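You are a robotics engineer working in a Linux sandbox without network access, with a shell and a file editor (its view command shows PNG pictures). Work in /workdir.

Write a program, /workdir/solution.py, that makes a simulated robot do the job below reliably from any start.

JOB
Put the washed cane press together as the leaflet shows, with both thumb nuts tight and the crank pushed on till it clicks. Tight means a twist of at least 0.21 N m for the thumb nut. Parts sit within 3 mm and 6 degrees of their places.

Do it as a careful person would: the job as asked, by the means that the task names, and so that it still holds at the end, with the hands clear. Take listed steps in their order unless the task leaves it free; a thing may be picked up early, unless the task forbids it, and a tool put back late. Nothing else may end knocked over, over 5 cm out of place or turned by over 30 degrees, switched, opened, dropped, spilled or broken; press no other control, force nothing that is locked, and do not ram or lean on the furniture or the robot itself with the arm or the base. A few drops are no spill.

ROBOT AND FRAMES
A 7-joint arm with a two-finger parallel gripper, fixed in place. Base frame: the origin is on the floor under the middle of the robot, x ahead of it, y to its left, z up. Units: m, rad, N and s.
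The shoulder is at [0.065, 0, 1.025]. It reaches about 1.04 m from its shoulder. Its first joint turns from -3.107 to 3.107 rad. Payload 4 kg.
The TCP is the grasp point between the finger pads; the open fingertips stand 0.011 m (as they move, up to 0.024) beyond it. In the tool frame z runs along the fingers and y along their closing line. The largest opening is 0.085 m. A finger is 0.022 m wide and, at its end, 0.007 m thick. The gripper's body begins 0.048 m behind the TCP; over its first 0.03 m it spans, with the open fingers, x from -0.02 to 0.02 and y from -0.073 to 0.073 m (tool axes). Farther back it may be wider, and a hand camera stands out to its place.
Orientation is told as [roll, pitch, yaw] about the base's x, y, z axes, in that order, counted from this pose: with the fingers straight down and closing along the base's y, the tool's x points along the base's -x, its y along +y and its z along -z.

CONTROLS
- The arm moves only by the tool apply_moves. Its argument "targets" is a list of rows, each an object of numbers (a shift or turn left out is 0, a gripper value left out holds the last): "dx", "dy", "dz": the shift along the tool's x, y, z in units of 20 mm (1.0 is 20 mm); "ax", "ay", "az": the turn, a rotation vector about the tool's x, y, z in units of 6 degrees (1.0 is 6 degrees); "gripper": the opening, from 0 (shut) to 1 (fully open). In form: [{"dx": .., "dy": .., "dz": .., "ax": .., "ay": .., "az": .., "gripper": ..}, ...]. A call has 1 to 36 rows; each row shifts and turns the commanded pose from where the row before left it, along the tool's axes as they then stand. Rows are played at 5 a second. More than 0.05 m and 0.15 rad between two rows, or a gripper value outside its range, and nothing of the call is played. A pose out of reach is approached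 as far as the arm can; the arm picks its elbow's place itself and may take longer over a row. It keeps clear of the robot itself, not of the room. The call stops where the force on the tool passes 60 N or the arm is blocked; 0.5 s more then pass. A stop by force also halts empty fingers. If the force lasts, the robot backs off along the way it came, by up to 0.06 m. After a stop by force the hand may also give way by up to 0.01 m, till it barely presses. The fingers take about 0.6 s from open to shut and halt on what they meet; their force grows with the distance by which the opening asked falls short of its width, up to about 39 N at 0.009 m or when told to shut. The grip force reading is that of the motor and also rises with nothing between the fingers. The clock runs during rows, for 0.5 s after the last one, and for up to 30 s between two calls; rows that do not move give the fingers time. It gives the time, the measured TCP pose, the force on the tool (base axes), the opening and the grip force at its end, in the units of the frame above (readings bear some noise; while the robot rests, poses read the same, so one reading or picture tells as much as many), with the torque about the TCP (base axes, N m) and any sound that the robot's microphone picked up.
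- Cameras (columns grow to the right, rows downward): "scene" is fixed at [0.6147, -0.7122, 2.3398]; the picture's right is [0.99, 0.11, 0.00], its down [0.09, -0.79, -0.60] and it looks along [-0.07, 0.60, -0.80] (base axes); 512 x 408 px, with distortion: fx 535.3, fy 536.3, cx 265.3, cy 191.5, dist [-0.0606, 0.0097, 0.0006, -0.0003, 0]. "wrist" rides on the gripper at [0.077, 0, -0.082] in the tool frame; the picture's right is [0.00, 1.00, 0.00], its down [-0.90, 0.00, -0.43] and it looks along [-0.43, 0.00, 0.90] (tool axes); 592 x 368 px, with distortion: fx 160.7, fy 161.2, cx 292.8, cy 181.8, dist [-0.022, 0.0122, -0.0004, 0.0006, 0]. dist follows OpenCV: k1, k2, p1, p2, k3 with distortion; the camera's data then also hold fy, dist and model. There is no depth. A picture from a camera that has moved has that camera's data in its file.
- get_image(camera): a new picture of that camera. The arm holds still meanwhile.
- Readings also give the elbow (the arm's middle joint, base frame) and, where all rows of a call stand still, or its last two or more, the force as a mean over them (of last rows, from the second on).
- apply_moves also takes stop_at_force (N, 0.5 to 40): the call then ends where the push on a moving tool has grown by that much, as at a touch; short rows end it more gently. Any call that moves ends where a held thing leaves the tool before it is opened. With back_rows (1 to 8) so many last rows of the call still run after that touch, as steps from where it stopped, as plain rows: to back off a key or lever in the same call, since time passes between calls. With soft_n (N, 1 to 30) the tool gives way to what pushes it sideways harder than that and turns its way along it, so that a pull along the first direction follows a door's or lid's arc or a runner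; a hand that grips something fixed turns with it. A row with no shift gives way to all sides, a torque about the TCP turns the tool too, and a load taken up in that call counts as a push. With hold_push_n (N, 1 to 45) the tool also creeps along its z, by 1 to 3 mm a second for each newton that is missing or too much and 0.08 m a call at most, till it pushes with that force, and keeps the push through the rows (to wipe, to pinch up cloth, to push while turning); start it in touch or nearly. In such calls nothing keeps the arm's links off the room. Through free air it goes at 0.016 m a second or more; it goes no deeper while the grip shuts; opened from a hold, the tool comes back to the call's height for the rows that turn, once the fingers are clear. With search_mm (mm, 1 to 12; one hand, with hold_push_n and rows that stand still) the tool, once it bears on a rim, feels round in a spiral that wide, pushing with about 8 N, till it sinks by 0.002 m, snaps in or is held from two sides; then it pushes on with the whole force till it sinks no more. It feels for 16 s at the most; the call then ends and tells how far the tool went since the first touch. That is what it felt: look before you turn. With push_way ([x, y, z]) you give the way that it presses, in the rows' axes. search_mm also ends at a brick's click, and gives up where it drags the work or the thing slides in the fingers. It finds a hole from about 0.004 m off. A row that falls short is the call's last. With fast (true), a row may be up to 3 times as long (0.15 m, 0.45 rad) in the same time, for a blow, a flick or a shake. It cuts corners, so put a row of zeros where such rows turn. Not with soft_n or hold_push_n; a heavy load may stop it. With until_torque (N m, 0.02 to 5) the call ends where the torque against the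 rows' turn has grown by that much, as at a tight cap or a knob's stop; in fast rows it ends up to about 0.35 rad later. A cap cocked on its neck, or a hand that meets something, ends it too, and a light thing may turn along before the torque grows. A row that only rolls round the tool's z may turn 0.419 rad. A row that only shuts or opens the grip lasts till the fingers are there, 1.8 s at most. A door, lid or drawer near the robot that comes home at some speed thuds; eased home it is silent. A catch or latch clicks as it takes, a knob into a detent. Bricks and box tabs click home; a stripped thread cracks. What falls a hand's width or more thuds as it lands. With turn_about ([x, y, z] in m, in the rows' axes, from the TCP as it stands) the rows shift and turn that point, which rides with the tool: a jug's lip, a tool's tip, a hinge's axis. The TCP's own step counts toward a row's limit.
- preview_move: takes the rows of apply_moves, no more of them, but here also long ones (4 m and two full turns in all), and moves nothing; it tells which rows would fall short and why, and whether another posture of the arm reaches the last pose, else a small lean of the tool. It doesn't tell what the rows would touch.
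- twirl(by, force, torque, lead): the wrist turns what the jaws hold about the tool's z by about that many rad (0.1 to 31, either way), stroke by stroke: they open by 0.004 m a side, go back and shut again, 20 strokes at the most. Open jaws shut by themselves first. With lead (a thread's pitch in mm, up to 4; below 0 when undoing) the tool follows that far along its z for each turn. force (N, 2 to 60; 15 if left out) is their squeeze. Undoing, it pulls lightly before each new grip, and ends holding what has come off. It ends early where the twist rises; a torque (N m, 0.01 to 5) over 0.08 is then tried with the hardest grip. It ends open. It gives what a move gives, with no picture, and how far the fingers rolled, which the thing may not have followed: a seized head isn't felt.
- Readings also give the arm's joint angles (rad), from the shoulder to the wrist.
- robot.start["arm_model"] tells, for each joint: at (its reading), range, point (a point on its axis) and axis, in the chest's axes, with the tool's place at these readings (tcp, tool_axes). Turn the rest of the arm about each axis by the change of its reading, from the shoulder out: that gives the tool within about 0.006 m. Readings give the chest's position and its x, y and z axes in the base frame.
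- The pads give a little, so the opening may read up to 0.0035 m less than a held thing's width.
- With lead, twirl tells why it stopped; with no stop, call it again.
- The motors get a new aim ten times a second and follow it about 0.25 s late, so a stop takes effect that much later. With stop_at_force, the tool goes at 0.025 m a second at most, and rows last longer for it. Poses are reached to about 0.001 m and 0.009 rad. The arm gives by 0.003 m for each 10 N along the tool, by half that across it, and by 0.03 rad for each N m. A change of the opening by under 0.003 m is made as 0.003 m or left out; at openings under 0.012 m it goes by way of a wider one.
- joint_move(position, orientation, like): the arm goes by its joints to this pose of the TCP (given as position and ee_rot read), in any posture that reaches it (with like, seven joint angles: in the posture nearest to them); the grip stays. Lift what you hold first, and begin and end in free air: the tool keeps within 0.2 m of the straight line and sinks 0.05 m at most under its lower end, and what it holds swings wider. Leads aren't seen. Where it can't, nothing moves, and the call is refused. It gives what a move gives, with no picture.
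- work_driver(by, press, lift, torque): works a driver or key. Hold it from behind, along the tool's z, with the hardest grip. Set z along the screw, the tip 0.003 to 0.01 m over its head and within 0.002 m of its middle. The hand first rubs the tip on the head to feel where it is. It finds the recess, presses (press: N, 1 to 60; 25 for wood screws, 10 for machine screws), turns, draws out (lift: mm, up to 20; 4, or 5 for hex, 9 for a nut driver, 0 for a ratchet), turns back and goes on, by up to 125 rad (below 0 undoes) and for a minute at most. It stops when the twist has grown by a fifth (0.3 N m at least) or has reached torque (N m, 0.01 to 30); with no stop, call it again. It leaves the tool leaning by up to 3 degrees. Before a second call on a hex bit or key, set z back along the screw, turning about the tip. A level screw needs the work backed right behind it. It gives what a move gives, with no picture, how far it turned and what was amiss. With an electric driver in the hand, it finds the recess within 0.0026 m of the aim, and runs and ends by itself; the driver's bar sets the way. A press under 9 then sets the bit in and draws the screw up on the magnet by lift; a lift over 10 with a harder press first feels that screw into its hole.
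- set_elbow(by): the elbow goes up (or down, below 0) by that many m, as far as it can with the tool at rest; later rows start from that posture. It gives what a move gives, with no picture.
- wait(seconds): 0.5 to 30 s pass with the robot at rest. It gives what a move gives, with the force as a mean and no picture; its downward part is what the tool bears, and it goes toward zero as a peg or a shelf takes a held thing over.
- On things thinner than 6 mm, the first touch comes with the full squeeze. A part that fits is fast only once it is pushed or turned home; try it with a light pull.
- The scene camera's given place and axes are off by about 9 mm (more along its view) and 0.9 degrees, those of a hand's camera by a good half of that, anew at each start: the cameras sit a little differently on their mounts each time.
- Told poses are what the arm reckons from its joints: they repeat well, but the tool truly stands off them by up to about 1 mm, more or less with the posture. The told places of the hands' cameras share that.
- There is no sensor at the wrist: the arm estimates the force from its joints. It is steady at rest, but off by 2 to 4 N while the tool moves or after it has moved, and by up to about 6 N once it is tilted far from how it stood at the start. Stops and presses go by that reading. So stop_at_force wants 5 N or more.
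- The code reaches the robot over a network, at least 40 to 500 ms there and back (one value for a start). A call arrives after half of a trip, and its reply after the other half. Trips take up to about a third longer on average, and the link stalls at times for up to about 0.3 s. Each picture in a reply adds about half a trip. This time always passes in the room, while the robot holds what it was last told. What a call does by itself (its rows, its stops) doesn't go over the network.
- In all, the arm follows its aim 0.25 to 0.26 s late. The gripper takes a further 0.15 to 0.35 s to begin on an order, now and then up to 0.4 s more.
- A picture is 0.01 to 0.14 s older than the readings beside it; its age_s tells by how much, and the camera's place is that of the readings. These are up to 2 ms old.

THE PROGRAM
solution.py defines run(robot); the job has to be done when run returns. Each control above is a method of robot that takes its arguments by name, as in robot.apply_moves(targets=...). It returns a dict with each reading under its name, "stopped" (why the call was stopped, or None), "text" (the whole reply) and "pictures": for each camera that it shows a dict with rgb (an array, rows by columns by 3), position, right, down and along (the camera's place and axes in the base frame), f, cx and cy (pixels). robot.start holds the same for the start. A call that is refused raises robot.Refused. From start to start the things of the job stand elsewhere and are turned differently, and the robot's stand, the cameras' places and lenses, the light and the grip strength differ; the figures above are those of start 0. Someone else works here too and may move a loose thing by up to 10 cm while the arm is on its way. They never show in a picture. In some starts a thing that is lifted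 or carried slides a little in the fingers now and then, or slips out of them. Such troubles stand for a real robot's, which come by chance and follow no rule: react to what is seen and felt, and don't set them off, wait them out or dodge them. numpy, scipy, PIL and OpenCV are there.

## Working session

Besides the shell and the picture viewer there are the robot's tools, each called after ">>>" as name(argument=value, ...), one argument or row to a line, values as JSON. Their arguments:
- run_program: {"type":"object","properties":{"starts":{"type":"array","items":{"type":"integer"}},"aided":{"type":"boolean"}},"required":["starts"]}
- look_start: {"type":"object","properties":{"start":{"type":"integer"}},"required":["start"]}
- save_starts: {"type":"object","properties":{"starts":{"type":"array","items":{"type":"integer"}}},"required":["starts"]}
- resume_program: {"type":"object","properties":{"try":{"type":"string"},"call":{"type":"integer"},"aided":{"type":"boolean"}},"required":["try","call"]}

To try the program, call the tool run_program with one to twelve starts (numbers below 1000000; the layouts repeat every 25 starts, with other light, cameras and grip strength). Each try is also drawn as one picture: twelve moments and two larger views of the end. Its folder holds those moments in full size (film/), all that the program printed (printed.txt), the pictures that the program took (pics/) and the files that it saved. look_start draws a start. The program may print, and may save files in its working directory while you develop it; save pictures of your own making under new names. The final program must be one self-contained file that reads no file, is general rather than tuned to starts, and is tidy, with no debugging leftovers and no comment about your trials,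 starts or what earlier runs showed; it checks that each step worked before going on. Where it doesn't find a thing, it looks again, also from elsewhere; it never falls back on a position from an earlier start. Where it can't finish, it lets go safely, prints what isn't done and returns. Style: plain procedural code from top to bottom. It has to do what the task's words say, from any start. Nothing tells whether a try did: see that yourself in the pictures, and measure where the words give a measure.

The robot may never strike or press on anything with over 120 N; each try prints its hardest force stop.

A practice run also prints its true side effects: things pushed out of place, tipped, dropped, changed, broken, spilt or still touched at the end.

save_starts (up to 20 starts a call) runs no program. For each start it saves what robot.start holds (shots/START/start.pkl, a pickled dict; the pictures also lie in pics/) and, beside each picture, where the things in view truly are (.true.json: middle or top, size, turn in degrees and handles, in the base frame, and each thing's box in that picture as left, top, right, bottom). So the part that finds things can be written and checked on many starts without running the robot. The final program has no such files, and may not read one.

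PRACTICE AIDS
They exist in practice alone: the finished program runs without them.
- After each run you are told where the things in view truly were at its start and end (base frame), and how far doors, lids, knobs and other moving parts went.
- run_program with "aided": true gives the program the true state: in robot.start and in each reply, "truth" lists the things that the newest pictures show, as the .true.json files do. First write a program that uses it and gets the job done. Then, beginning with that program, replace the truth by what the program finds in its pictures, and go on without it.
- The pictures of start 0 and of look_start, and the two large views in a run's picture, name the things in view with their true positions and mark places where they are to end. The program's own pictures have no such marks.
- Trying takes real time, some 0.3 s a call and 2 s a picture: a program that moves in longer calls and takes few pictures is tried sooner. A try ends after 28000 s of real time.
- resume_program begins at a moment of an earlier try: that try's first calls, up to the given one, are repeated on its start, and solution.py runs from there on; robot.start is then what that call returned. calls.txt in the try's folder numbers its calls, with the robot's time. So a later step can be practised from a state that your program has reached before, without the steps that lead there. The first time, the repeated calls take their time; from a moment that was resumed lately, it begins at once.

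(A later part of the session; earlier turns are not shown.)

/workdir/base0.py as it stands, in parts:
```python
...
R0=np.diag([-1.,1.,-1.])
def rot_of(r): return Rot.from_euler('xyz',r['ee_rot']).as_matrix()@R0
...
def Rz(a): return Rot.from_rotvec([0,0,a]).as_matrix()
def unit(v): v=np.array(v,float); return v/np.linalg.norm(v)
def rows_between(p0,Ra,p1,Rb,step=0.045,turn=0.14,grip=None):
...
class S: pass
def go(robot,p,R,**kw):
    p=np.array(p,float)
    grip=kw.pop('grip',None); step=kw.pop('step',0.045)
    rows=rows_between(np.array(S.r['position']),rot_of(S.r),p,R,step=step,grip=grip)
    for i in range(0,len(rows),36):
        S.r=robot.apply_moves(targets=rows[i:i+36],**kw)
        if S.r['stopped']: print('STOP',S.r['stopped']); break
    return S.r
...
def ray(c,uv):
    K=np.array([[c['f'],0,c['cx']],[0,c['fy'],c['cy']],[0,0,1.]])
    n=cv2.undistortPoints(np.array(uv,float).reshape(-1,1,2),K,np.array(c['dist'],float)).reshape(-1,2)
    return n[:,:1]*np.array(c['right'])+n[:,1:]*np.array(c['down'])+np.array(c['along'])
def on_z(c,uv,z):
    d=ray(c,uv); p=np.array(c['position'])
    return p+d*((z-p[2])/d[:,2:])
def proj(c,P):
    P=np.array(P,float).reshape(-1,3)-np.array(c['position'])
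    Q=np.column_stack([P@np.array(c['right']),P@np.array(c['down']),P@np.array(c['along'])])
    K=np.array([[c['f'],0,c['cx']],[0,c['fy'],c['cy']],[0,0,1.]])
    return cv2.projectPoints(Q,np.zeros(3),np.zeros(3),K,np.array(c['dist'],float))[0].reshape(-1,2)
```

```bash
cd /workdir; python3 - <<'E'
import json,pickle,numpy as np
for s in range(25):
    t=json.load(open(f'/workdir/shots/{s}/pics/000_scene.true.json'))
    o=[]
    for th in sorted(t['things'],key=lambda t:t['name']):
        if th['name'] in('yoke rest','roller cradle'): continue
        c=th['centre'];az=np.degrees(np.arctan2(c[1],c[0]-0.06))
        e=''
        if th['name'] in('top yoke','juice pan','press crank','pulp strainer'): e='/%4d'%((th['yaw']-az+180)%360-180)
        if th['name']=='top yoke': e+='t%d az%d'%(th['tilt'],az)
        o.append('%s %.2f%s'%(''.join(w[:2] for w in th['name'].split()),np.hypot(c[0]-0.06,c[1]),e))
    print('%2d'%s,' '.join(o))
E
```

```text
 0 bebl 0.71 bebl 0.41 drro 0.70 jupa 0.57/  50 prcr 0.60/   7 prro 0.78 pust 0.66/ -41 thnu 0.57 thnu 0.52 toyo 0.84/  35t0 az59
 1 bebl 0.51 bebl 0.44 drro 0.57 jupa 0.46/  52 prcr 0.67/  70 prro 0.66 pust 0.63/ 125 thnu 0.60 thnu 0.59 toyo 0.72/-144t3 az72
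 2 bebl 0.39 bebl 0.59 drro 0.45 jupa 0.59/ -47 prcr 0.35/  29 prro 0.54 pust 0.46/-166 thnu 0.50 thnu 0.54 toyo 0.69/-145t0 az29
 3 bebl 0.51 bebl 0.55 drro 0.67 jupa 0.37/  25 prcr 0.63/  47 prro 0.73 pust 0.78/-157 thnu 0.53 thnu 0.55 toyo 0.56/   0t0 az55
 4 bebl 0.64 bebl 0.36 drro 0.62 jupa 0.38/ -50 prcr 0.63/  55 prro 0.71 pust 0.52/ -82 thnu 0.51 thnu 0.32 toyo 0.35/  30t0 az-19
 5 bebl 0.62 bebl 0.42 drro 0.69 jupa 0.37/ 148 prcr 0.67/  83 prro 0.73 pust 0.52/  91 thnu 0.33 thnu 0.39 toyo 0.59/ 127t0 az77
 6 bebl 0.35 bebl 0.42 drro 0.60 jupa 0.64/  68 prcr 0.62/  36 prro 0.69 pust 0.74/ -26 thnu 0.50 thnu 0.42 toyo 0.69/ 104t29 az66
 7 bebl 0.49 bebl 0.51 drro 0.64 jupa 0.48/ -76 prcr 0.60/  38 prro 0.70 pust 0.73/ 106 thnu 0.48 thnu 0.42 toyo 0.79/ -99t0 az57
 8 bebl 0.52 bebl 0.53 drro 0.64 jupa 0.51/  85 prcr 0.67/  51 prro 0.72 pust 0.79/-107 thnu 0.40 thnu 0.38 toyo 0.77/-142t3 az66
 9 bebl 0.49 bebl 0.38 drro 0.59 jupa 0.50/  58 prcr 0.67/  45 prro 0.67 pust 0.73/ -81 thnu 0.31 thnu 0.72 toyo 0.71/  44t0 az85
10 bebl 0.41 bebl 0.36 drro 0.61 jupa 0.65/  40 prcr 0.68/  11 prro 0.68 pust 0.41/ 132 thnu 0.74 thnu 0.41 toyo 0.57/   0t29 az73
11 bebl 0.52 bebl 0.33 drro 0.52 jupa 0.35/ 162 prcr 0.73/  37 prro 0.62 pust 0.53/  -1 thnu 0.53 thnu 0.68 toyo 0.69/-151t0 az77
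12 bebl 0.56 bebl 0.34 drro 0.59 jupa 0.52/  69 prcr 0.48/  46 prro 0.67 pust 0.65/  89 thnu 0.42 thnu 0.38 toyo 0.76/ 175t3 az69
13 bebl 0.51 bebl 0.35 drro 0.62 jupa 0.40/  58 prcr 0.69/  34 prro 0.70 pust 0.58/-133 thnu 0.75 thnu 0.45 toyo 0.69/  15t3 az74
14 bebl 0.61 bebl 0.36 drro 0.50 jupa 0.43/ -55 prcr 0.53/  57 prro 0.59 pust 0.73/ -97 thnu 0.59 thnu 0.64 toyo 0.71/-101t3 az72
15 bebl 0.44 bebl 0.52 drro 0.63 jupa 0.41/  72 prcr 0.62/  29 prro 0.70 pust 0.69/-155 thnu 0.41 thnu 0.49 toyo 0.66/ -65t28 az79
16 bebl 0.44 bebl 0.35 drro 0.49 jupa 0.40/-176 prcr 0.64/  35 prro 0.56 pust 0.67/  90 thnu 0.57 thnu 0.77 toyo 0.60/ 122t0 az83
17 bebl 0.44 bebl 0.30 drro 0.52 jupa 0.36/-109 prcr 0.67/  71 prro 0.60 pust 0.31/-147 thnu 0.48 thnu 0.54 toyo 0.58/-115t29 az13
18 bebl 0.37 bebl 0.30 drro 0.58 jupa 0.36/ -81 prcr 0.70/  17 prro 0.65 pust 0.55/ -38 thnu 0.59 thnu 0.60 toyo 0.36/-123t0 az27
19 bebl 0.51 bebl 0.40 drro 0.65 jupa 0.46/ 113 prcr 0.70/  74 prro 0.68 pust 0.69/  34 thnu 0.46 thnu 0.47 toyo 0.76/  40t0 az65
20 bebl 0.41 bebl 0.32 drro 0.58 jupa 0.34/ -37 prcr 0.53/  58 prro 0.67 pust 0.62/-169 thnu 0.52 thnu 0.44 toyo 0.73/ -77t0 az30
21 bebl 0.42 bebl 0.45 drro 0.68 jupa 0.39/-107 prcr 0.77/  44 prro 0.77 pust 0.66/ -68 thnu 0.52 thnu 0.39 toyo 0.50/ 156t0 az25
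22 bebl 0.52 bebl 0.52 drro 0.69 jupa 0.41/ -88 prcr 0.80/  73 prro 0.74 pust 0.44/  23 thnu 0.32 thnu 0.42 toyo 0.69/  68t3 az50
23 bebl 0.33 bebl 0.65 drro 0.42 jupa 0.45/  53 prcr 0.26/   3 prro 0.52 pust 0.56/ 129 thnu 0.25 thnu 0.59 toyo 0.68/ -89t0 az64
24 bebl 0.34 bebl 0.41 drro 0.66 jupa 0.57/ -87 prcr 0.60/  52 prro 0.75 pust 0.38/ 169 thnu 0.38 thnu 0.41 toyo 0.73/ -48t29 az63
```

```bash
cd /workdir; cat >> base0.py <<'E'
def wrap(a): return (a+np.pi)%(2*np.pi)-np.pi
def azim(p): return np.arctan2(p[1],p[0]-0.06)
def split(R):
    z=R[:,2]; ax=np.cross([0,0,-1.],z); s=np.linalg.norm(ax)
    t=ax/s*np.arctan2(s,-z[2]) if s>1e-9 else np.zeros(3)
    U=Rot.from_rotvec(-t).as_matrix()@R@R0
    return t,np.arctan2(U[1,0],U[0,0])
def join(t,yaw): return Rot.from_rotvec(t).as_matrix()@Rz(yaw)@R0
def rows_through(poses,grip=None):
    rows=[]
    for (pa,Ra),(pb,Rb) in zip(poses,poses[1:]): rows+=rows_between(pa,Ra,pb,Rb,grip=grip)
    return rows
def swing(robot,p1,R1,grip=None):
    p0=np.array(S.r['position']);Ra=rot_of(S.r);p1=np.array(p1,float)
    t0,y0=split(Ra);t1,y1=split(R1)
    a0,a1=azim(p0),azim(p1);r0=np.hypot(p0[0]-.06,p0[1]);r1=np.hypot(p1[0]-.06,p1[1])
    j0=wrap(y0-a0-np.pi);j7=S.r['joint angles'][6]
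    if abs(j0-j7)>np.pi: j0+=2*np.pi*np.sign(j7)
    j1=wrap(y1-a1-np.pi)
    n=max(1,int(np.ceil(max(np.linalg.norm(p1-p0)/0.04,(abs(j1+a1-j0-a0)+np.linalg.norm(t1-t0))/0.135))))
    poses=[]
    for s in np.linspace(0,1,n+1):
        a=a0+(a1-a0)*s;r=r0+(r1-r0)*s
        poses.append((np.array([.06+r*np.cos(a),r*np.sin(a),p0[2]+(p1[2]-p0[2])*s]),join(t0+(t1-t0)*s,a+np.pi+j0+(j1-j0)*s)))
    rows=rows_through(poses,grip)
    for i in range(0,len(rows),36):
        S.r=robot.apply_moves(targets=rows[i:i+36])
        if S.r['stopped']: print('STOP',S.r['stopped']); break
def reach(p,R): return np.linalg.norm(np.array(p)-0.3095*R[:,2]-[0.062,0,1.025])
E
cat > ex2.py <<'E'
def run(robot):
    S.r=robot.start
    T={}
    for t in robot.start['truth']: T.setdefault(t['name'],[]).append(t)
    c=robot.start['pictures']['scene']
    F=on_z(c,[(281,196)],0.76)[0];print(F)
    log=[]
    def shot(tag):
        S.r=robot.wait(seconds=0.5)
        r=robot.get_image(camera='wrist'); log.append((tag,r['pictures']['wrist'],S.r['position'],S.r['ee_rot'],r.get('truth')))
        print(tag,S.r['position'],S.r['ee_rot'],S.r['joint angles'])
    def up(z=1.03):
        p=np.array(S.r['position']);p[2]=max(p[2],z);go(robot,p,rot_of(S.r))
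    az=azim(F)
    for z in (1.08,0.98):
        for j in np.linspace(-2.7,2.7,7)*(1 if z>1 else -1):
            R=join(np.zeros(3),az+np.pi+j)
            p=np.array([F[0],F[1],z])-R[:,0]*(0.02 if z>1 else 0.05)
            swing(robot,p,R);shot('frame')
    # side views of the frame
    for j in np.linspace(-2.7,2.7,9):
        d=np.array([np.cos(az+j),np.sin(az+j),0])
        R=join(np.cross([0,0,-1.],-d)*0.5,az+np.pi+j)
        p=np.array([F[0],F[1],0.90])+d*0.16
        if reach(p,R)>0.72: continue
        up();swing(robot,[p[0],p[1],1.03],R);go(robot,p,R);shot('side')
    for name in T:
        for t in T[name]:
            C=np.array(t['centre']);az=azim(C)
            for j in (-2.4,-1.2,0,1.2,2.4):
                R=join(np.zeros(3),az+np.pi+j)
                p=np.array([C[0],C[1],t['foot_top_z'][1]+0.03])-R[:,0]*(0.025)
                if reach(p,R)>0.72: continue
                if min(np.linalg.norm((q-F)[:2]) for q in (p,p+R[:,0]*0.09))<0.15: continue
                up(1.0);swing(robot,[p[0],p[1],1.0],R);go(robot,p,R);shot(name)
    up()
    pickle.dump(log,open('log.pkl','wb'))
E
cat base0.py ex2.py > solution.py
```

```text
(no output)
```

>>> run_program(
  starts=[2],
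  aided=true,
)

```text
start 2: the program ran to its end; ended at 400 s after 256 calls; force stops 0; side effects: none; picture: runs/005_start2/film.png
truly, at the start (base frame, m): juice pan middle [0.356, 0.513, 0.756], turned 13.0 degrees; pulp strainer middle [0.46, 0.219, 0.766], turned -138.0 degrees; drive roller middle [0.496, -0.116, 0.773], turned 21.0 degrees; bearing block middle [0.343, 0.271, 0.758], turned -13.0 degrees; bearing block middle [0.645, 0.067, 0.758], turned 35.0 degrees; pressure roller middle [0.58, -0.161, 0.773], turned -27.0 degrees; top yoke middle [0.658, 0.339, 0.771], turned -116.0 degrees; thumb nut middle [0.45, 0.312, 0.749], turned 25.0 degrees; thumb nut middle [0.558, 0.209, 0.749], turned -60.0 degrees; press crank middle [0.345, -0.211, 0.753], turned -7.0 degrees
truly, at the end (base frame, m): juice pan middle [0.356, 0.513, 0.756], turned 13.0 degrees; pulp strainer middle [0.46, 0.219, 0.766], turned -138.0 degrees; drive roller middle [0.496, -0.116, 0.773], turned 21.0 degrees; bearing block middle [0.343, 0.271, 0.758], turned -13.0 degrees; bearing block middle [0.645, 0.067, 0.758], turned 35.0 degrees; pressure roller middle [0.58, -0.161, 0.773], turned -27.0 degrees; top yoke middle [0.658, 0.339, 0.771], turned -116.0 degrees; thumb nut middle [0.45, 0.312, 0.749], turned 25.0 degrees; press crank middle [0.345, -0.211, 0.753], turned -7.0 degrees; roller cradle middle [0.542, -0.133, 0.749], turned -126.0 degrees
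0.8079] [0.0, 0.0, -2.379] [0.984, 0.531, 0.305, 2.105, -0.298, 0.546, 0.302]
bearing block [0.3525, 0.2465, 0.8072] [0.0, -0.009, -1.176] [0.845, 0.548, 0.194, 2.047, -0.171, 0.564, 1.433]
bearing block [0.3677, 0.2718, 0.8072] [0.0, 0.003, 0.023] [0.752, 0.585, 0.045, 1.953, -0.047, 0.607, 2.489]
pressure roller [0.6026, -0.1504, 0.8264] [-0.002, 0.001, 0.447] [0.288, 1.096, 1.218, 1.398, -1.028, 1.342, -1.735]
pressure roller [0.5783, -0.136, 0.8268] [-0.003, 0.002, 1.641] [0.265, 0.941, 0.991, 1.51, -0.834, 1.15, -0.616]
pressure roller [0.5557, -0.1529, 0.8274] [0.0, 0.0, 2.842] [0.124, 0.817, 0.735, 1.569, -0.618, 1.0, 0.497]
pressure roller [0.5643, -0.1805, 0.8274] [-0.003, 0.002, -2.243] [-0.079, 0.789, 0.468, 1.491, -0.403, 0.963, 1.56]
pressure roller [0.5929, -0.1814, 0.8276] [-0.002, -0.002, -1.04] [-0.201, 0.813, 0.234, 1.372, -0.202, 0.981, 2.578]
top yoke [0.6662, 0.3636, 0.8285] [0.002, -0.002, 1.257] [0.7, 1.258, 0.848, 0.483, -0.798, 1.55, -2.227]
top yoke [0.6395, 0.3546, 0.8284] [-0.002, 0.003, 2.461] [0.756, 1.141, 0.689, 0.75, -0.625, 1.393, -0.981]
top yoke [0.6374, 0.3259, 0.8279] [-0.003, 0.003, -2.627] [0.74, 1.093, 0.665, 0.867, -0.602, 1.332, 0.281]
top yoke [0.6613, 0.315, 0.8289] [-0.005, 0.0, -1.429] [0.656, 1.133, 0.593, 0.733, -0.543, 1.388, 1.445]
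top yoke [0.6818, 0.3333, 0.8279] [-0.003, 0.005, -0.229] [0.574, 1.223, 0.429, 0.469, -0.405, 1.496, 2.529]
thumb nut [0.4531, 0.3359, 0.788] [0.002, 0.002, 1.421] [1.325, 1.1, 1.196, 1.607, -1.079, 1.223, -1.618]
thumb nut [0.4283, 0.3244, 0.7884] [0.0, -0.002, 2.614] [1.267, 0.922, 0.935, 1.707, -0.876, 0.988, -0.524]
thumb nut [0.4304, 0.2973, 0.7882] [0.0, 0.0, -2.468] [1.093, 0.798, 0.665, 1.759, -0.653, 0.817, 0.564]
thumb nut [0.4569, 0.2885, 0.7879] [0.002, 0.002, -1.269] [0.895, 0.77, 0.428, 1.698, -0.431, 0.768, 1.614]
thumb nut [0.4748, 0.3109, 0.7882] [0.002, 0.0, -0.068] [0.77, 0.791, 0.216, 1.585, -0.218, 0.791, 2.611]
press crank [0.3698, -0.2091, 0.7969] [0.002, 0.002, 0.103] [0.251, 1.133, 1.503, 2.11, -1.216, 1.299, -1.244]
press crank [0.3519, -0.1872, 0.7963] [-0.002, -0.003, 1.304] [0.202, 0.826, 1.183, 2.197, -1.058, 0.902, -0.178]
press crank [0.3242, -0.1966, 0.7961] [0.0, 0.0, 2.501] [-0.042, 0.623, 0.836, 2.246, -0.836, 0.623, 0.867]
press crank [0.3233, -0.2247, 0.796] [0.002, -0.002, -2.578] [-0.204, 0.6, 0.695, 2.192, -0.71, 0.583, 1.991]
press crank [0.3496, -0.2351, 0.7962] [-0.002, 0.0, -1.379] [-0.464, 0.567, 0.304, 2.091, -0.323, 0.527, 2.766]
```

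```bash
cd /workdir; ls runs/005_start2; cat > view.py <<'E'
import pickle,cv2,numpy as np
from base0 import *
def grid(ims,out,cols,labels=None):
    h=max(i.shape[0] for i in ims);w=max(i.shape[1] for i in ims)
    rows=(len(ims)+cols-1)//cols
    M=np.zeros((rows*h,cols*w,3),np.uint8)
    for k,i in enumerate(ims):
        i=np.ascontiguousarray(i[...,::-1])
        if labels: cv2.putText(i,str(labels[k]),(3,16),0,0.55,(255,0,255),2)
        M[k//cols*h:k//cols*h+i.shape[0],k%cols*w:k%cols*w+i.shape[1]]=i
    cv2.imwrite(out,M)
def crop(c,P,half,size,rgb=None):
    u=proj(c,P)[0];s=size/(2*half)
    A=np.array([[s,0,size/2-s*u[0]],[0,s,size/2-s*u[1]]])
    return cv2.warpAffine(c['rgb'] if rgb is None else rgb,A,(size,size),flags=cv2.INTER_CUBIC),A
E
python3 - <<'E'
from view import *
L=pickle.load(open('runs/005_start2/log.pkl','rb'))
print([(i,l[0]) for i,l in enumerate(L)])
idx=[i for i,l in enumerate(L) if l[0]=='side']+[8,10,12]
grid([cv2.resize(L[i][1]['rgb'][:300,130:460],None,fx=1.5,fy=1.5,interpolation=cv2.INTER_CUBIC) for i in idx],'v/a.png',4,idx)
E
```

```text
calls.txt
film
film.png
log.pkl
pics
printed.txt
solution.py
[(0, 'frame'), (1, 'frame'), (2, 'frame'), (3, 'frame'), (4, 'frame'), (5, 'frame'), (6, 'frame'), (7, 'frame'), (8, 'frame'), (9, 'frame'), (10, 'frame'), (11, 'frame'), (12, 'frame'), (13, 'frame'), (14, 'side'), (15, 'side'), (16, 'side'), (17, 'side'), (18, 'side'), (19, 'side'), (20, 'juice pan'), (21, 'juice pan'), (22, 'juice pan'), (23, 'juice pan'), (24, 'juice pan'), (25, 'pulp strainer'), (26, 'drive roller'), (27, 'drive roller'), (28, 'drive roller'), (29, 'drive roller'), (30, 'drive roller'), (31, 'bearing block'), (32, 'bearing block'), (33, 'bearing block'), (34, 'bearing block'), (35, 'bearing block'), (36, 'pressure roller'),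 (37, 'pressure roller'), (38, 'pressure roller'), (39, 'pressure roller'), (40, 'pressure roller'), (41, 'top yoke'), (42, 'top yoke'), (43, 'top yoke'), (44, 'top yoke'), (45, 'top yoke'), (46, 'thumb nut'), (47, 'thumb nut'), (48, 'thumb nut'), (49, 'thumb nut'), (50, 'thumb nut'), (51, 'press crank'), (52, 'press crank'), (53, 'press crank'), (54, 'press crank'), (55, 'press crank')]
```

View /workdir/v/a.png

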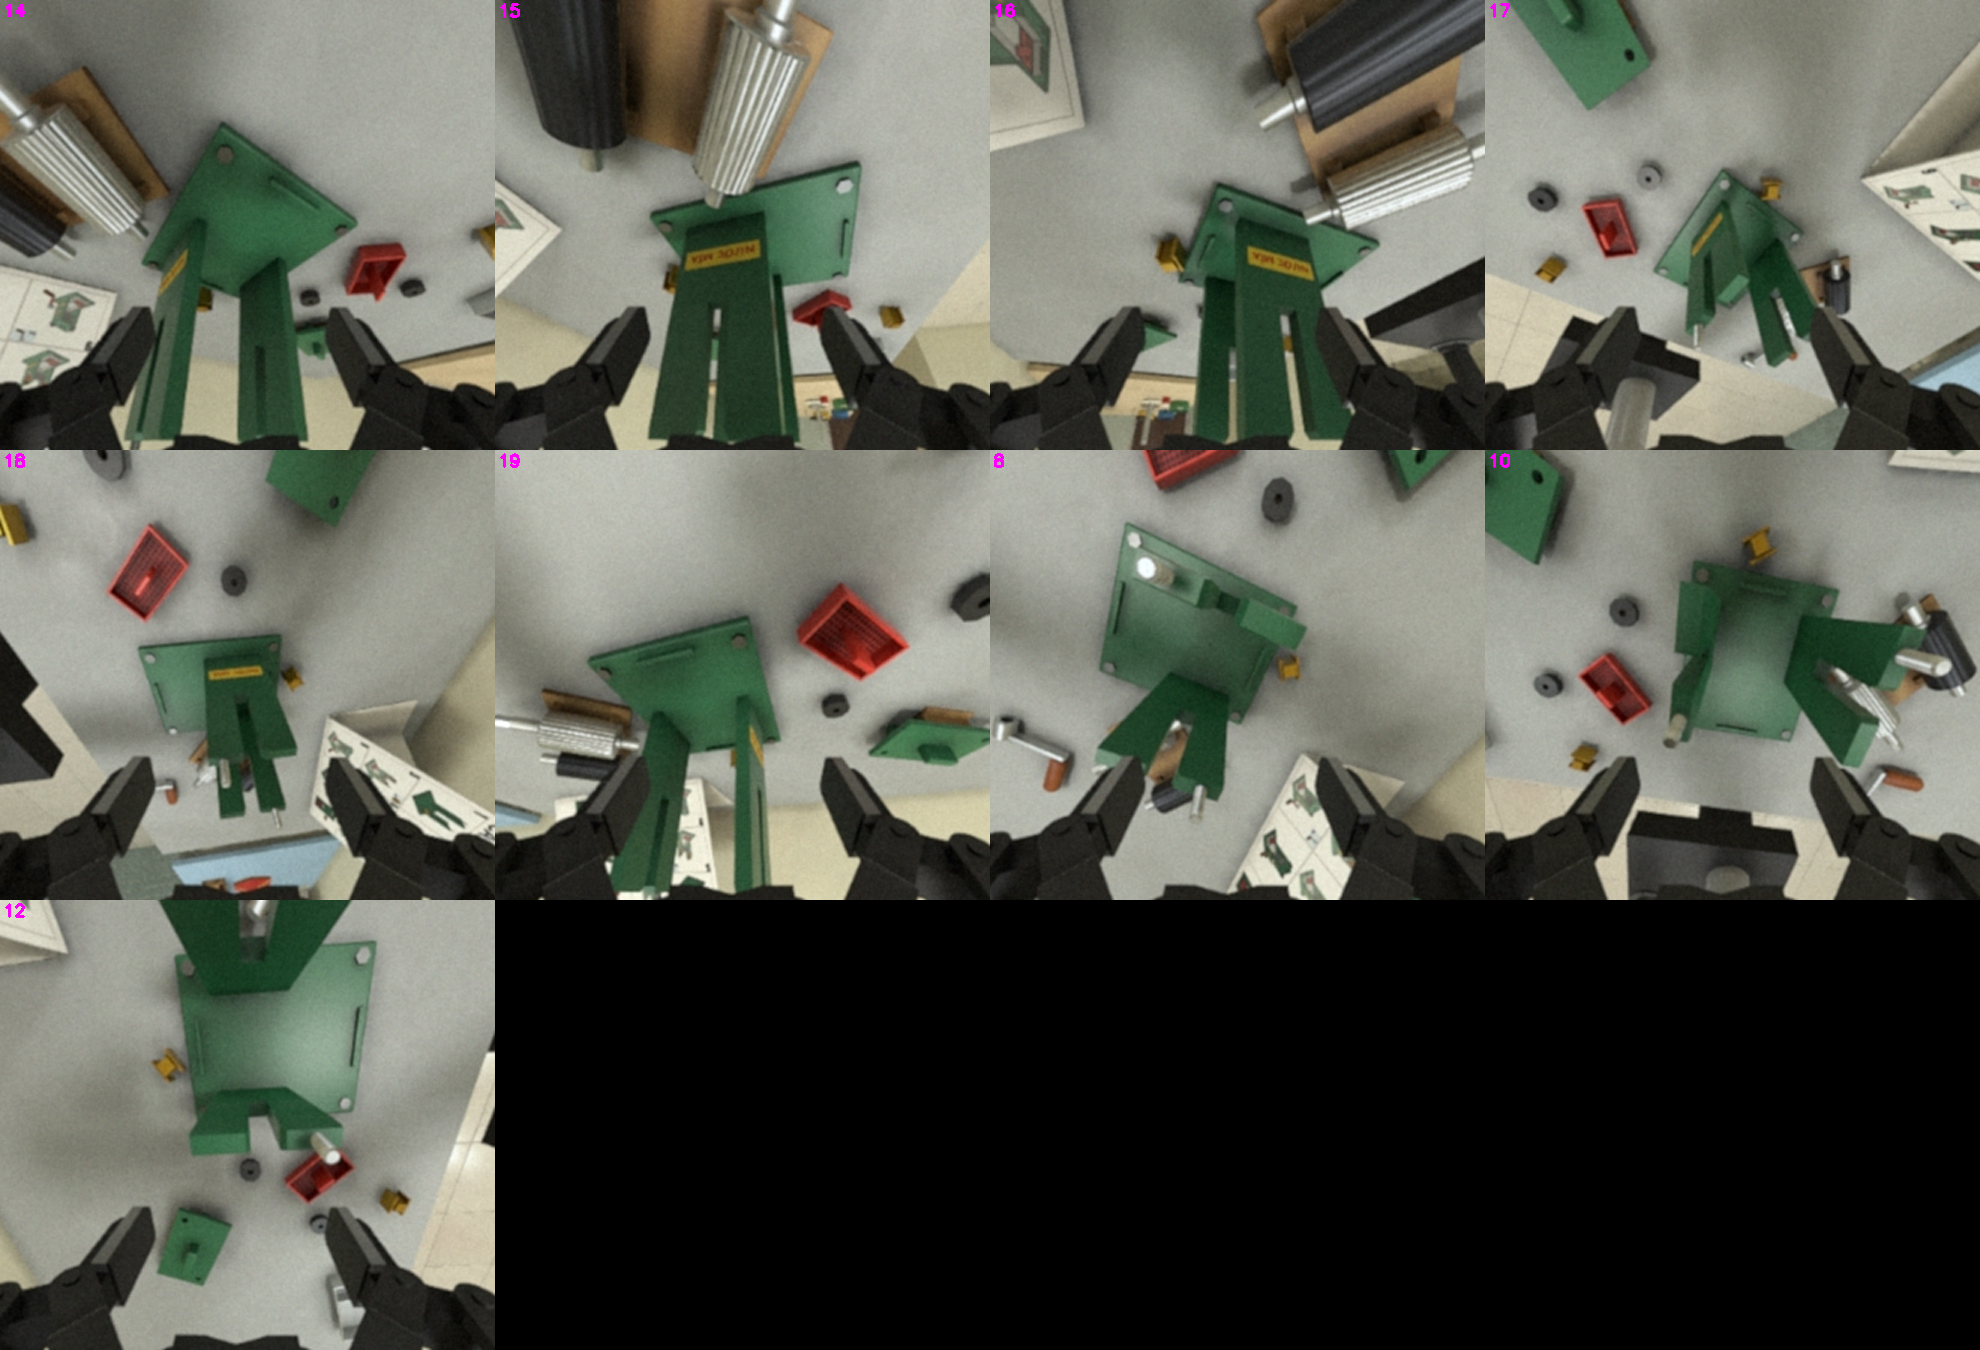

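```bash
cd /workdir; python3 - <<'E'
from view import *
L=pickle.load(open('runs/005_start2/log.pkl','rb'))
T={}
for t in json.load(open('shots/2/pics/000_scene.true.json'))['things']: T.setdefault(t['name'],t)
def sh(idx,half,out,cols=5,size=390):
    grid([crop(L[i][1],T[L[i][0]]['centre'],h,size)[0] for i,h in zip(idx,half)],out,cols,idx)
sh(list(range(20,25))+list(range(26,31))+list(range(31,36))+list(range(36,41)),[110]*5+[100]*5+[32]*5+[95]*5,'v/a.png')
sh(list(range(41,46))+list(range(46,51))+list(range(51,56))+[25],[95]*5+[32]*5+[100]*5+[70],'v/b.png')
E
```

```text
(no output)
```

View /workdir/v/a.png

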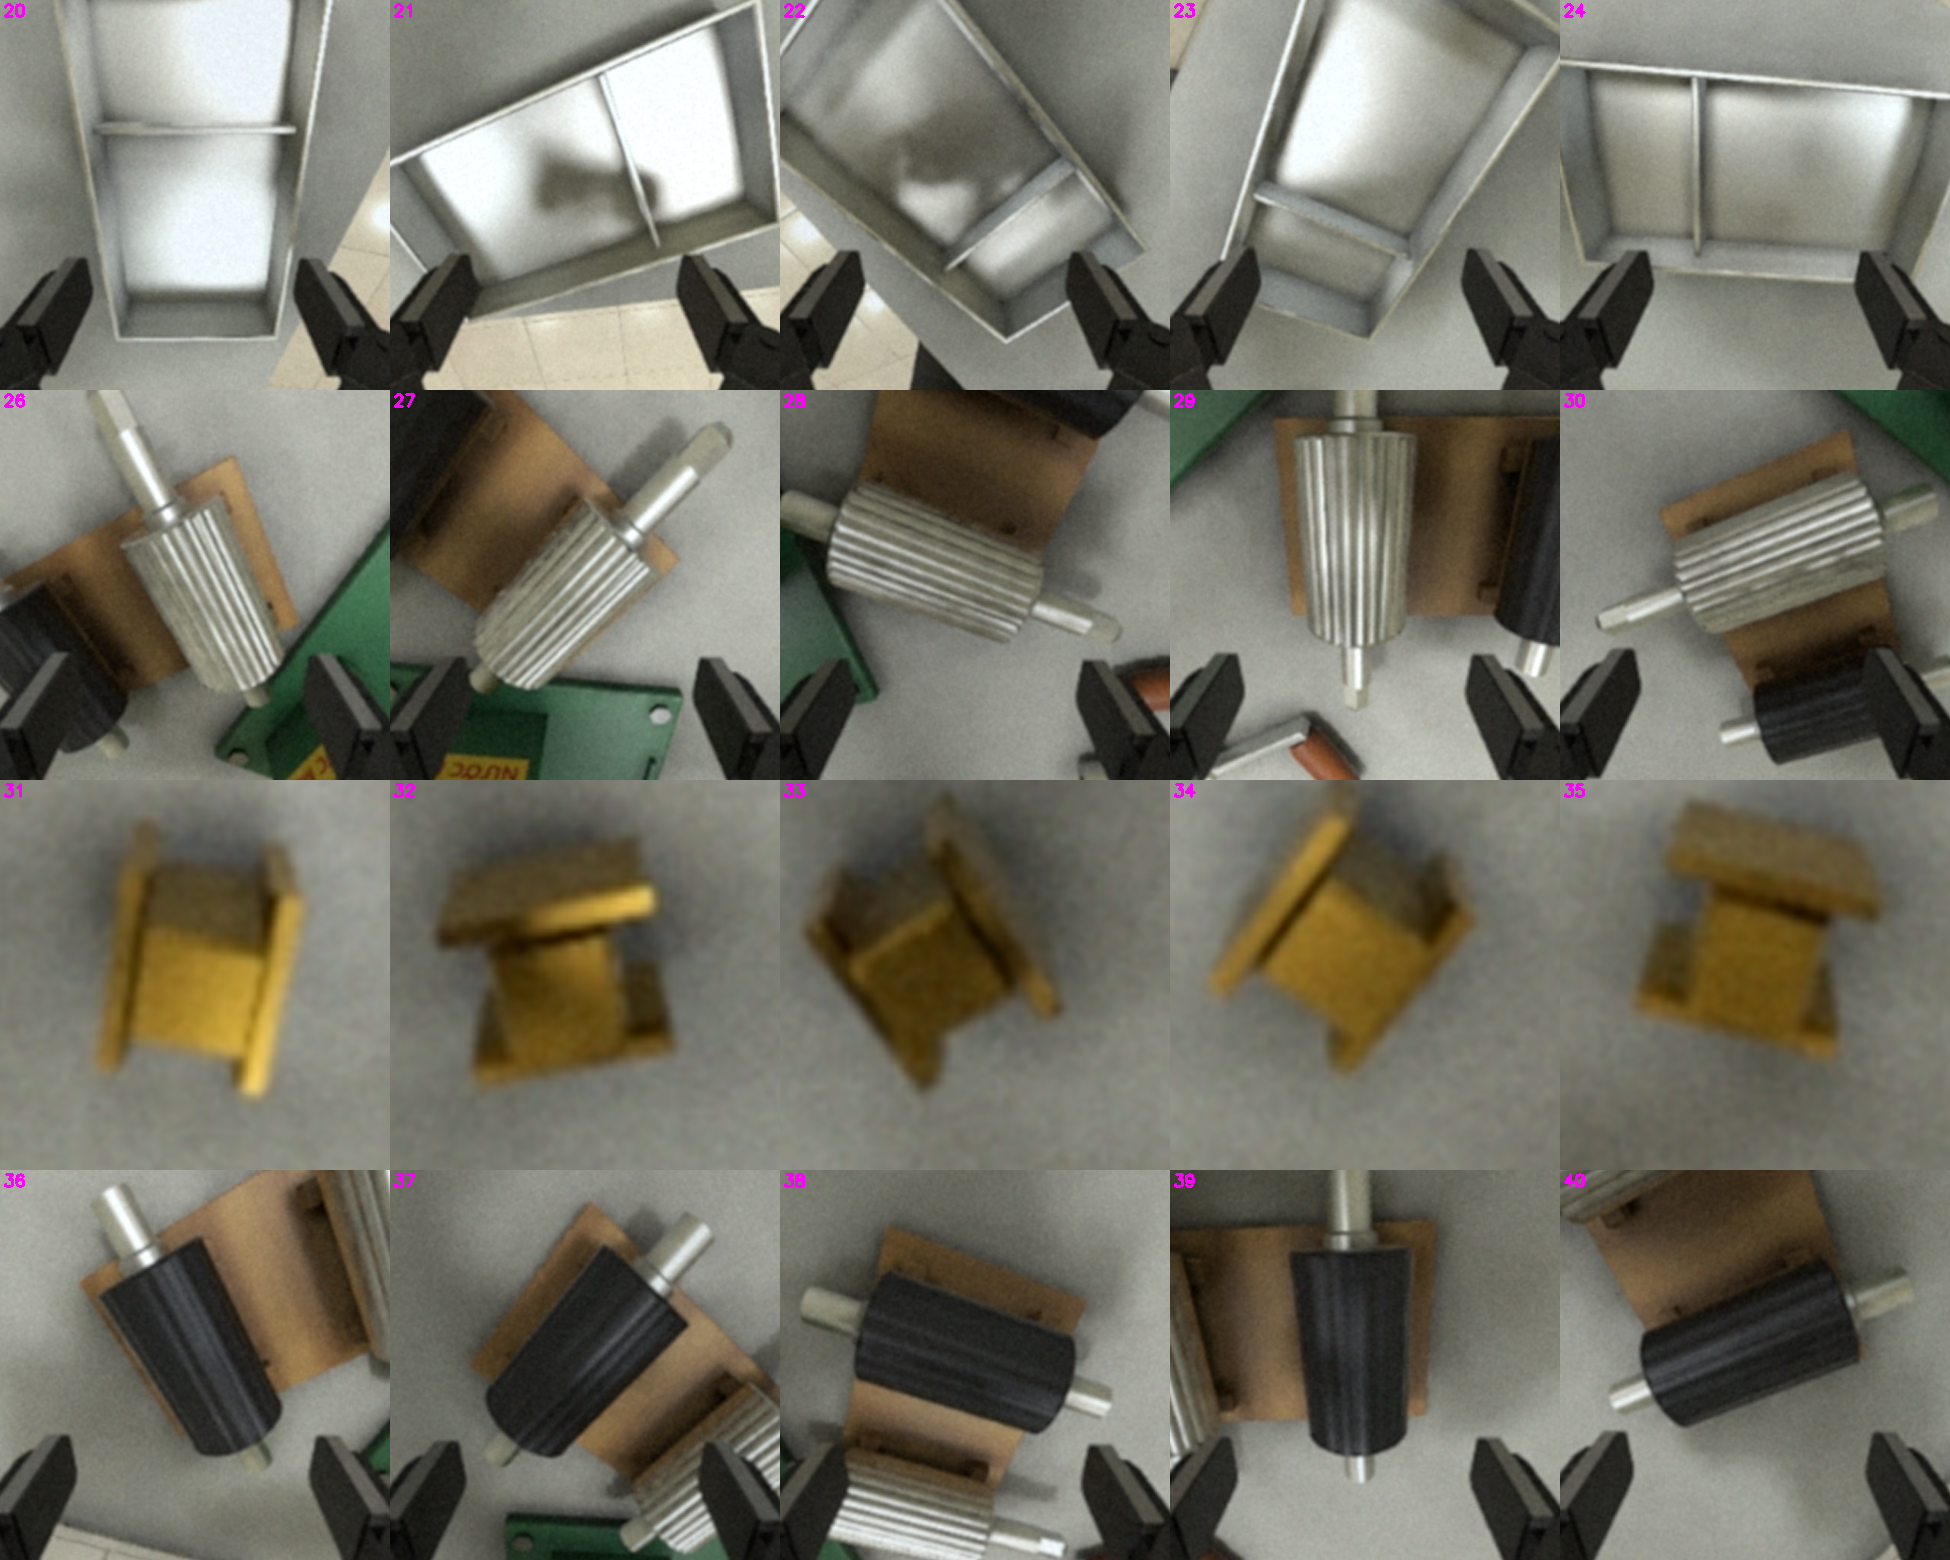

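View /workdir/v/b.png

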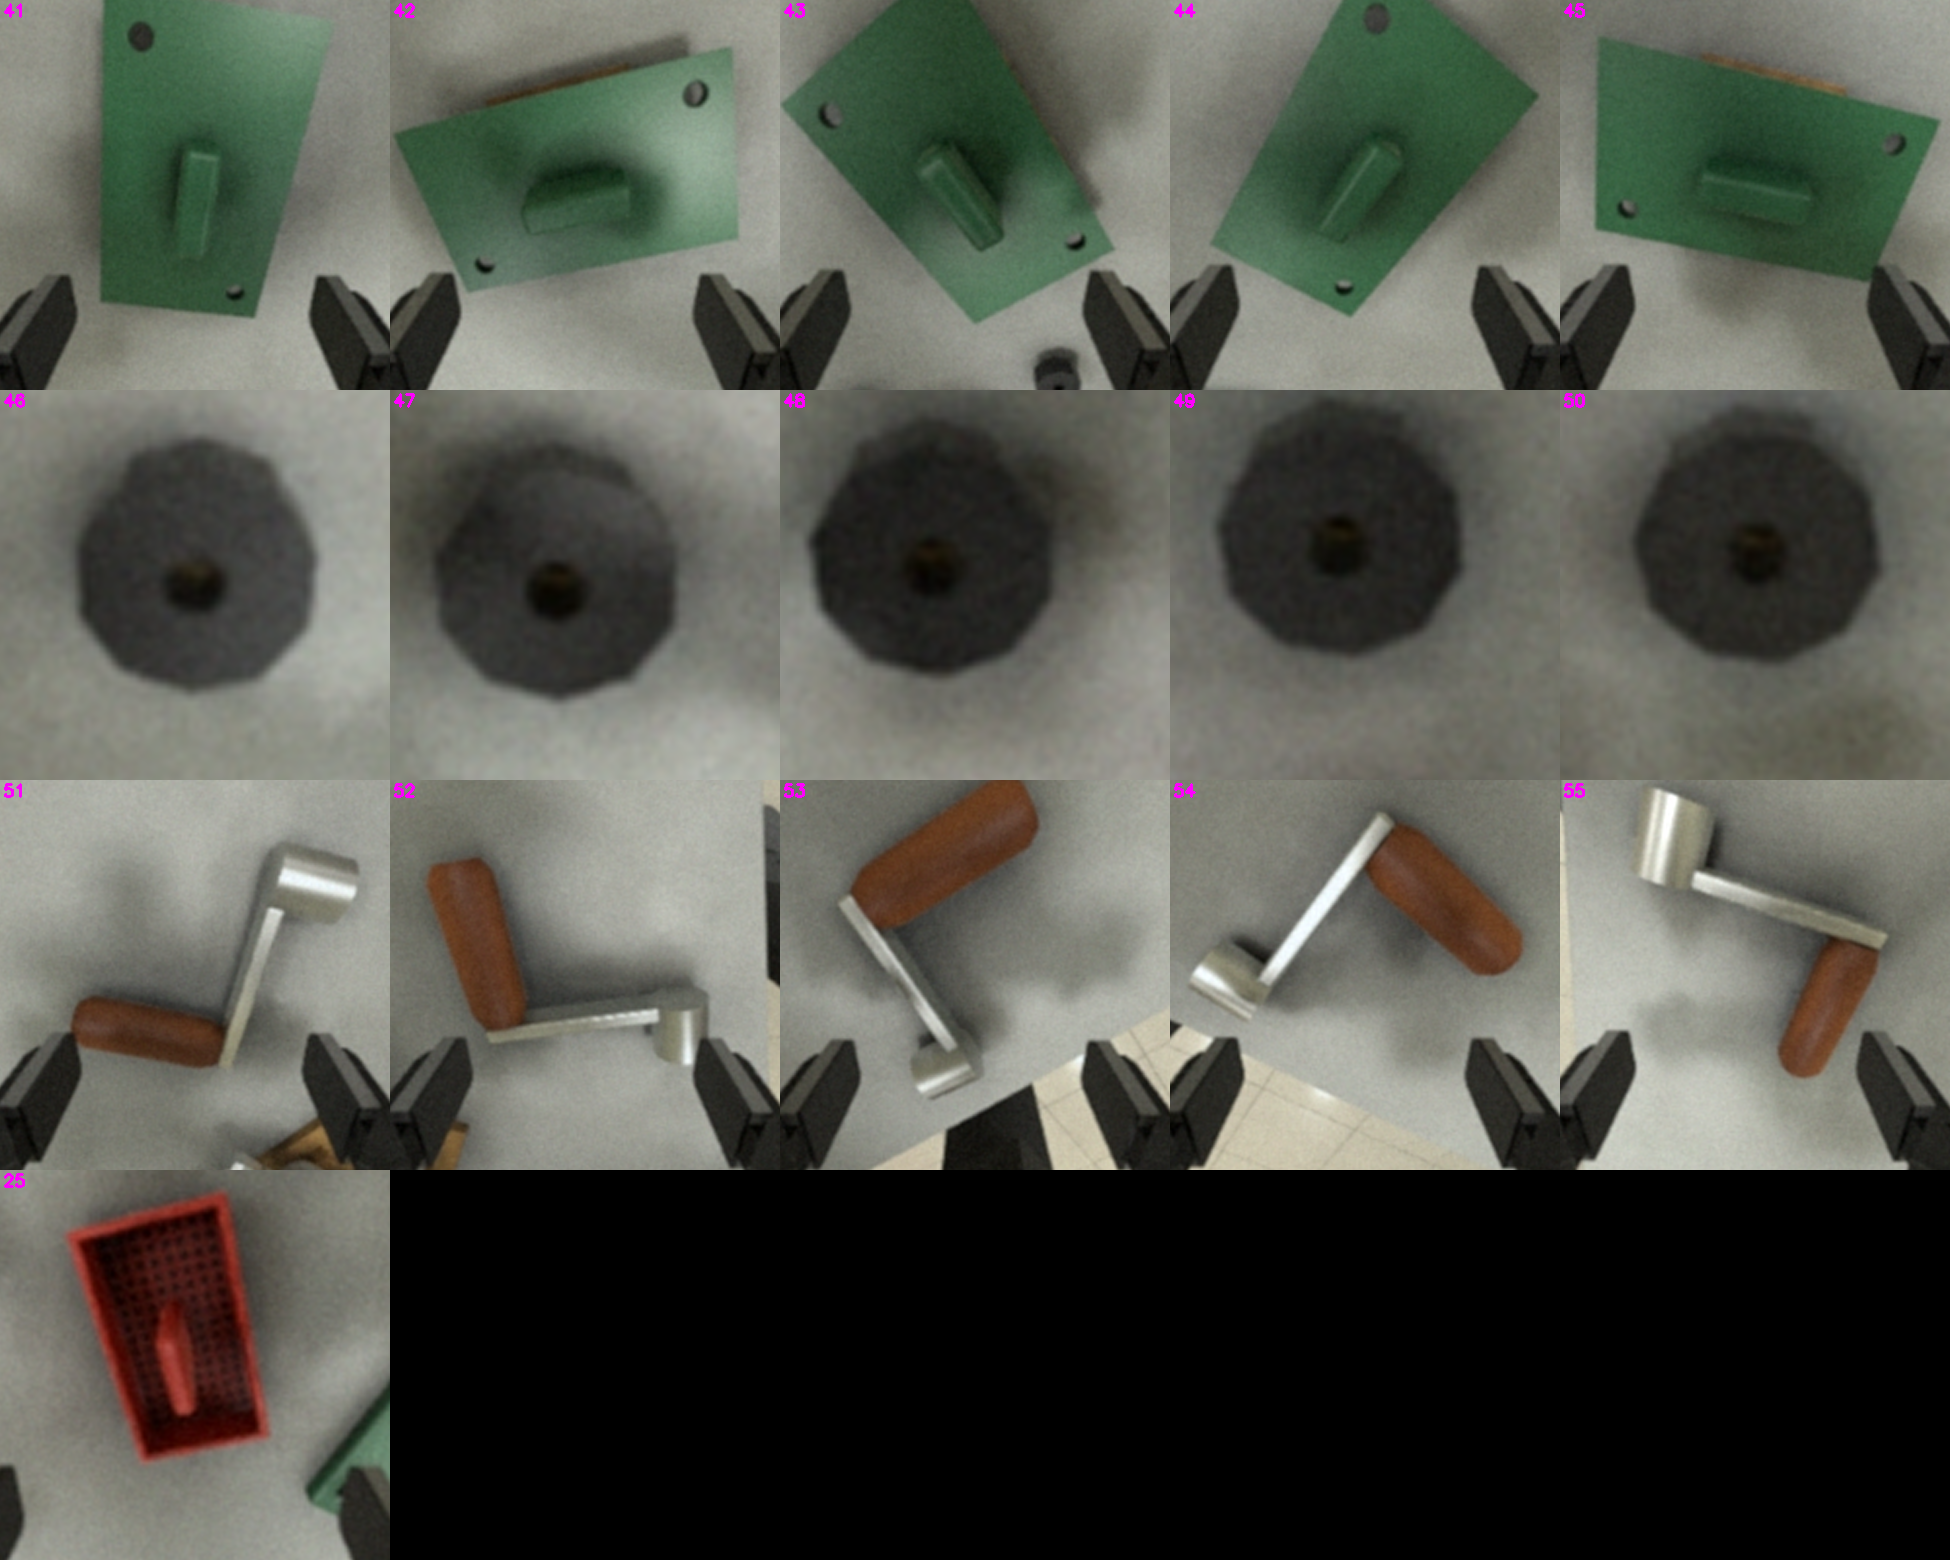

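```bash
cd /workdir; cat >> view.py <<'E'
def ortho(c,O,ex,ey,half,res,lines=0.01):
    n=int(2*half/res);g=(np.arange(n)-n/2+0.5)*res
    P=np.array(O)+g[None,:,None]*np.array(ex)-g[:,None,None]*np.array(ey)
    uv=proj(c,P.reshape(-1,3)).reshape(n,n,2).astype(np.float32)
    im=cv2.remap(c['rgb'],uv[...,0],uv[...,1],cv2.INTER_CUBIC)
    if lines:
        for k in np.arange(-int(half/lines),int(half/lines)+1):
            for m in np.arange(-int(half/lines),int(half/lines)+1):
                cv2.circle(im,(int(n/2+k*lines/res),int(n/2+m*lines/res)),2 if (k%5==0 and m%5==0) else 1,(255,0,255) if k*m else (0,255,255),-1)
    return im
def tri(cs,uvs):
    A=np.zeros((3,3));b=np.zeros(3)
    for c,uv in zip(cs,uvs):
        d=unit(ray(c,[uv])[0]);M=np.eye(3)-np.outer(d,d);A+=M;b+=M@np.array(c['position'])
    return np.linalg.solve(A,b)
E
python3 - <<'E'
from view import *
L=pickle.load(open('runs/005_start2/log.pkl','rb'))
off={8:(990,450),10:(1485,450),12:(0,900),14:(0,0),15:(495,0),16:(990,0),17:(1485,0),18:(0,450),19:(495,450)}
def T(**k):
    cs=[];uv=[]
    for a,p in k.items():
        i=int(a[1:]);cs.append(L[i][1]);uv.append(((p[0]-off[i][0]+.5)/1.5-.5+130,(p[1]-off[i][1]+.5)/1.5-.5))
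    return tri(cs,uv)
P=dict(
sL=T(v8=(1146,567),v10=(1671,741),v12=(332,1156)),
sR=T(v8=(1196,818),v10=(1941,666),v18=(280,825)),
bFL=T(v8=(1133,540),v12=(345,1104),v19=(739,639),v18=(149,659)),
bFR=T(v8=(1108,667),v12=(362,956),v19=(603,665),v14=(225,155),v15=(843,185)),
bBR=T(v8=(1237,717),v12=(188,963),v16=(1225,205),v10=(1825,600)),
bBL=T(v10=(1701,575),v17=(1724,181),v18=(273,644)))
for k,v in P.items(): print(k,v.round(4))
ex=unit((P['bFR']-P['bFL']+P['bBR']-P['bBL'])*[1,1,0]);ey=np.cross([0,0,1],ex);O=(P['sL']+P['sR'])/2;O[2]=0.74
print(O,np.arctan2(ex[1],ex[0]))
for k,v in P.items(): print(k,(np.array([ex,ey,[0,0,1]])@(v-O)).round(4))
ims=[ortho(L[12][1],O+[0,0,0.01],ex,ey,0.15,0.0005),ortho(L[10][1],O+[0,0,0.01],ex,ey,0.15,0.0005),ortho(L[8][1],O+[0,0,0.01],ex,ey,0.15,0.0005),
ortho(L[15][1],O+ex*0.063+[0,0,0.1],ey,[0,0,1],0.15,0.0005),ortho(L[18][1],O-ex*0.063+[0,0,0.1],-ey,[0,0,1],0.15,0.0005),ortho(L[19][1],O-ey*0.04+[0,0,0.1],ex,[0,0,1],0.15,0.0005)]
grid(ims,'v/a.png',3)
E
```

```text
sL [0.5117 0.1125 0.9385]
sR [ 0.578  -0.0153  0.9441]
bFL [0.4287 0.1253 0.746 ]
bFR [ 0.4299 -0.0216  0.7448]
bBR [ 0.6121 -0.0213  0.7474]
bBL [0.6133 0.1298 0.7396]
[0.54488095 0.04861437 0.74      ] -1.5709946788261369
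sL [-0.0639 -0.0332  0.1985]
sR [0.0639 0.0332 0.2041]
bFL [-0.0766 -0.1162  0.006 ]
bFR [ 0.0703 -0.115   0.0048]
bBR [0.0699 0.0672 0.0074]
bBL [-0.0812  0.0684 -0.0004]
```

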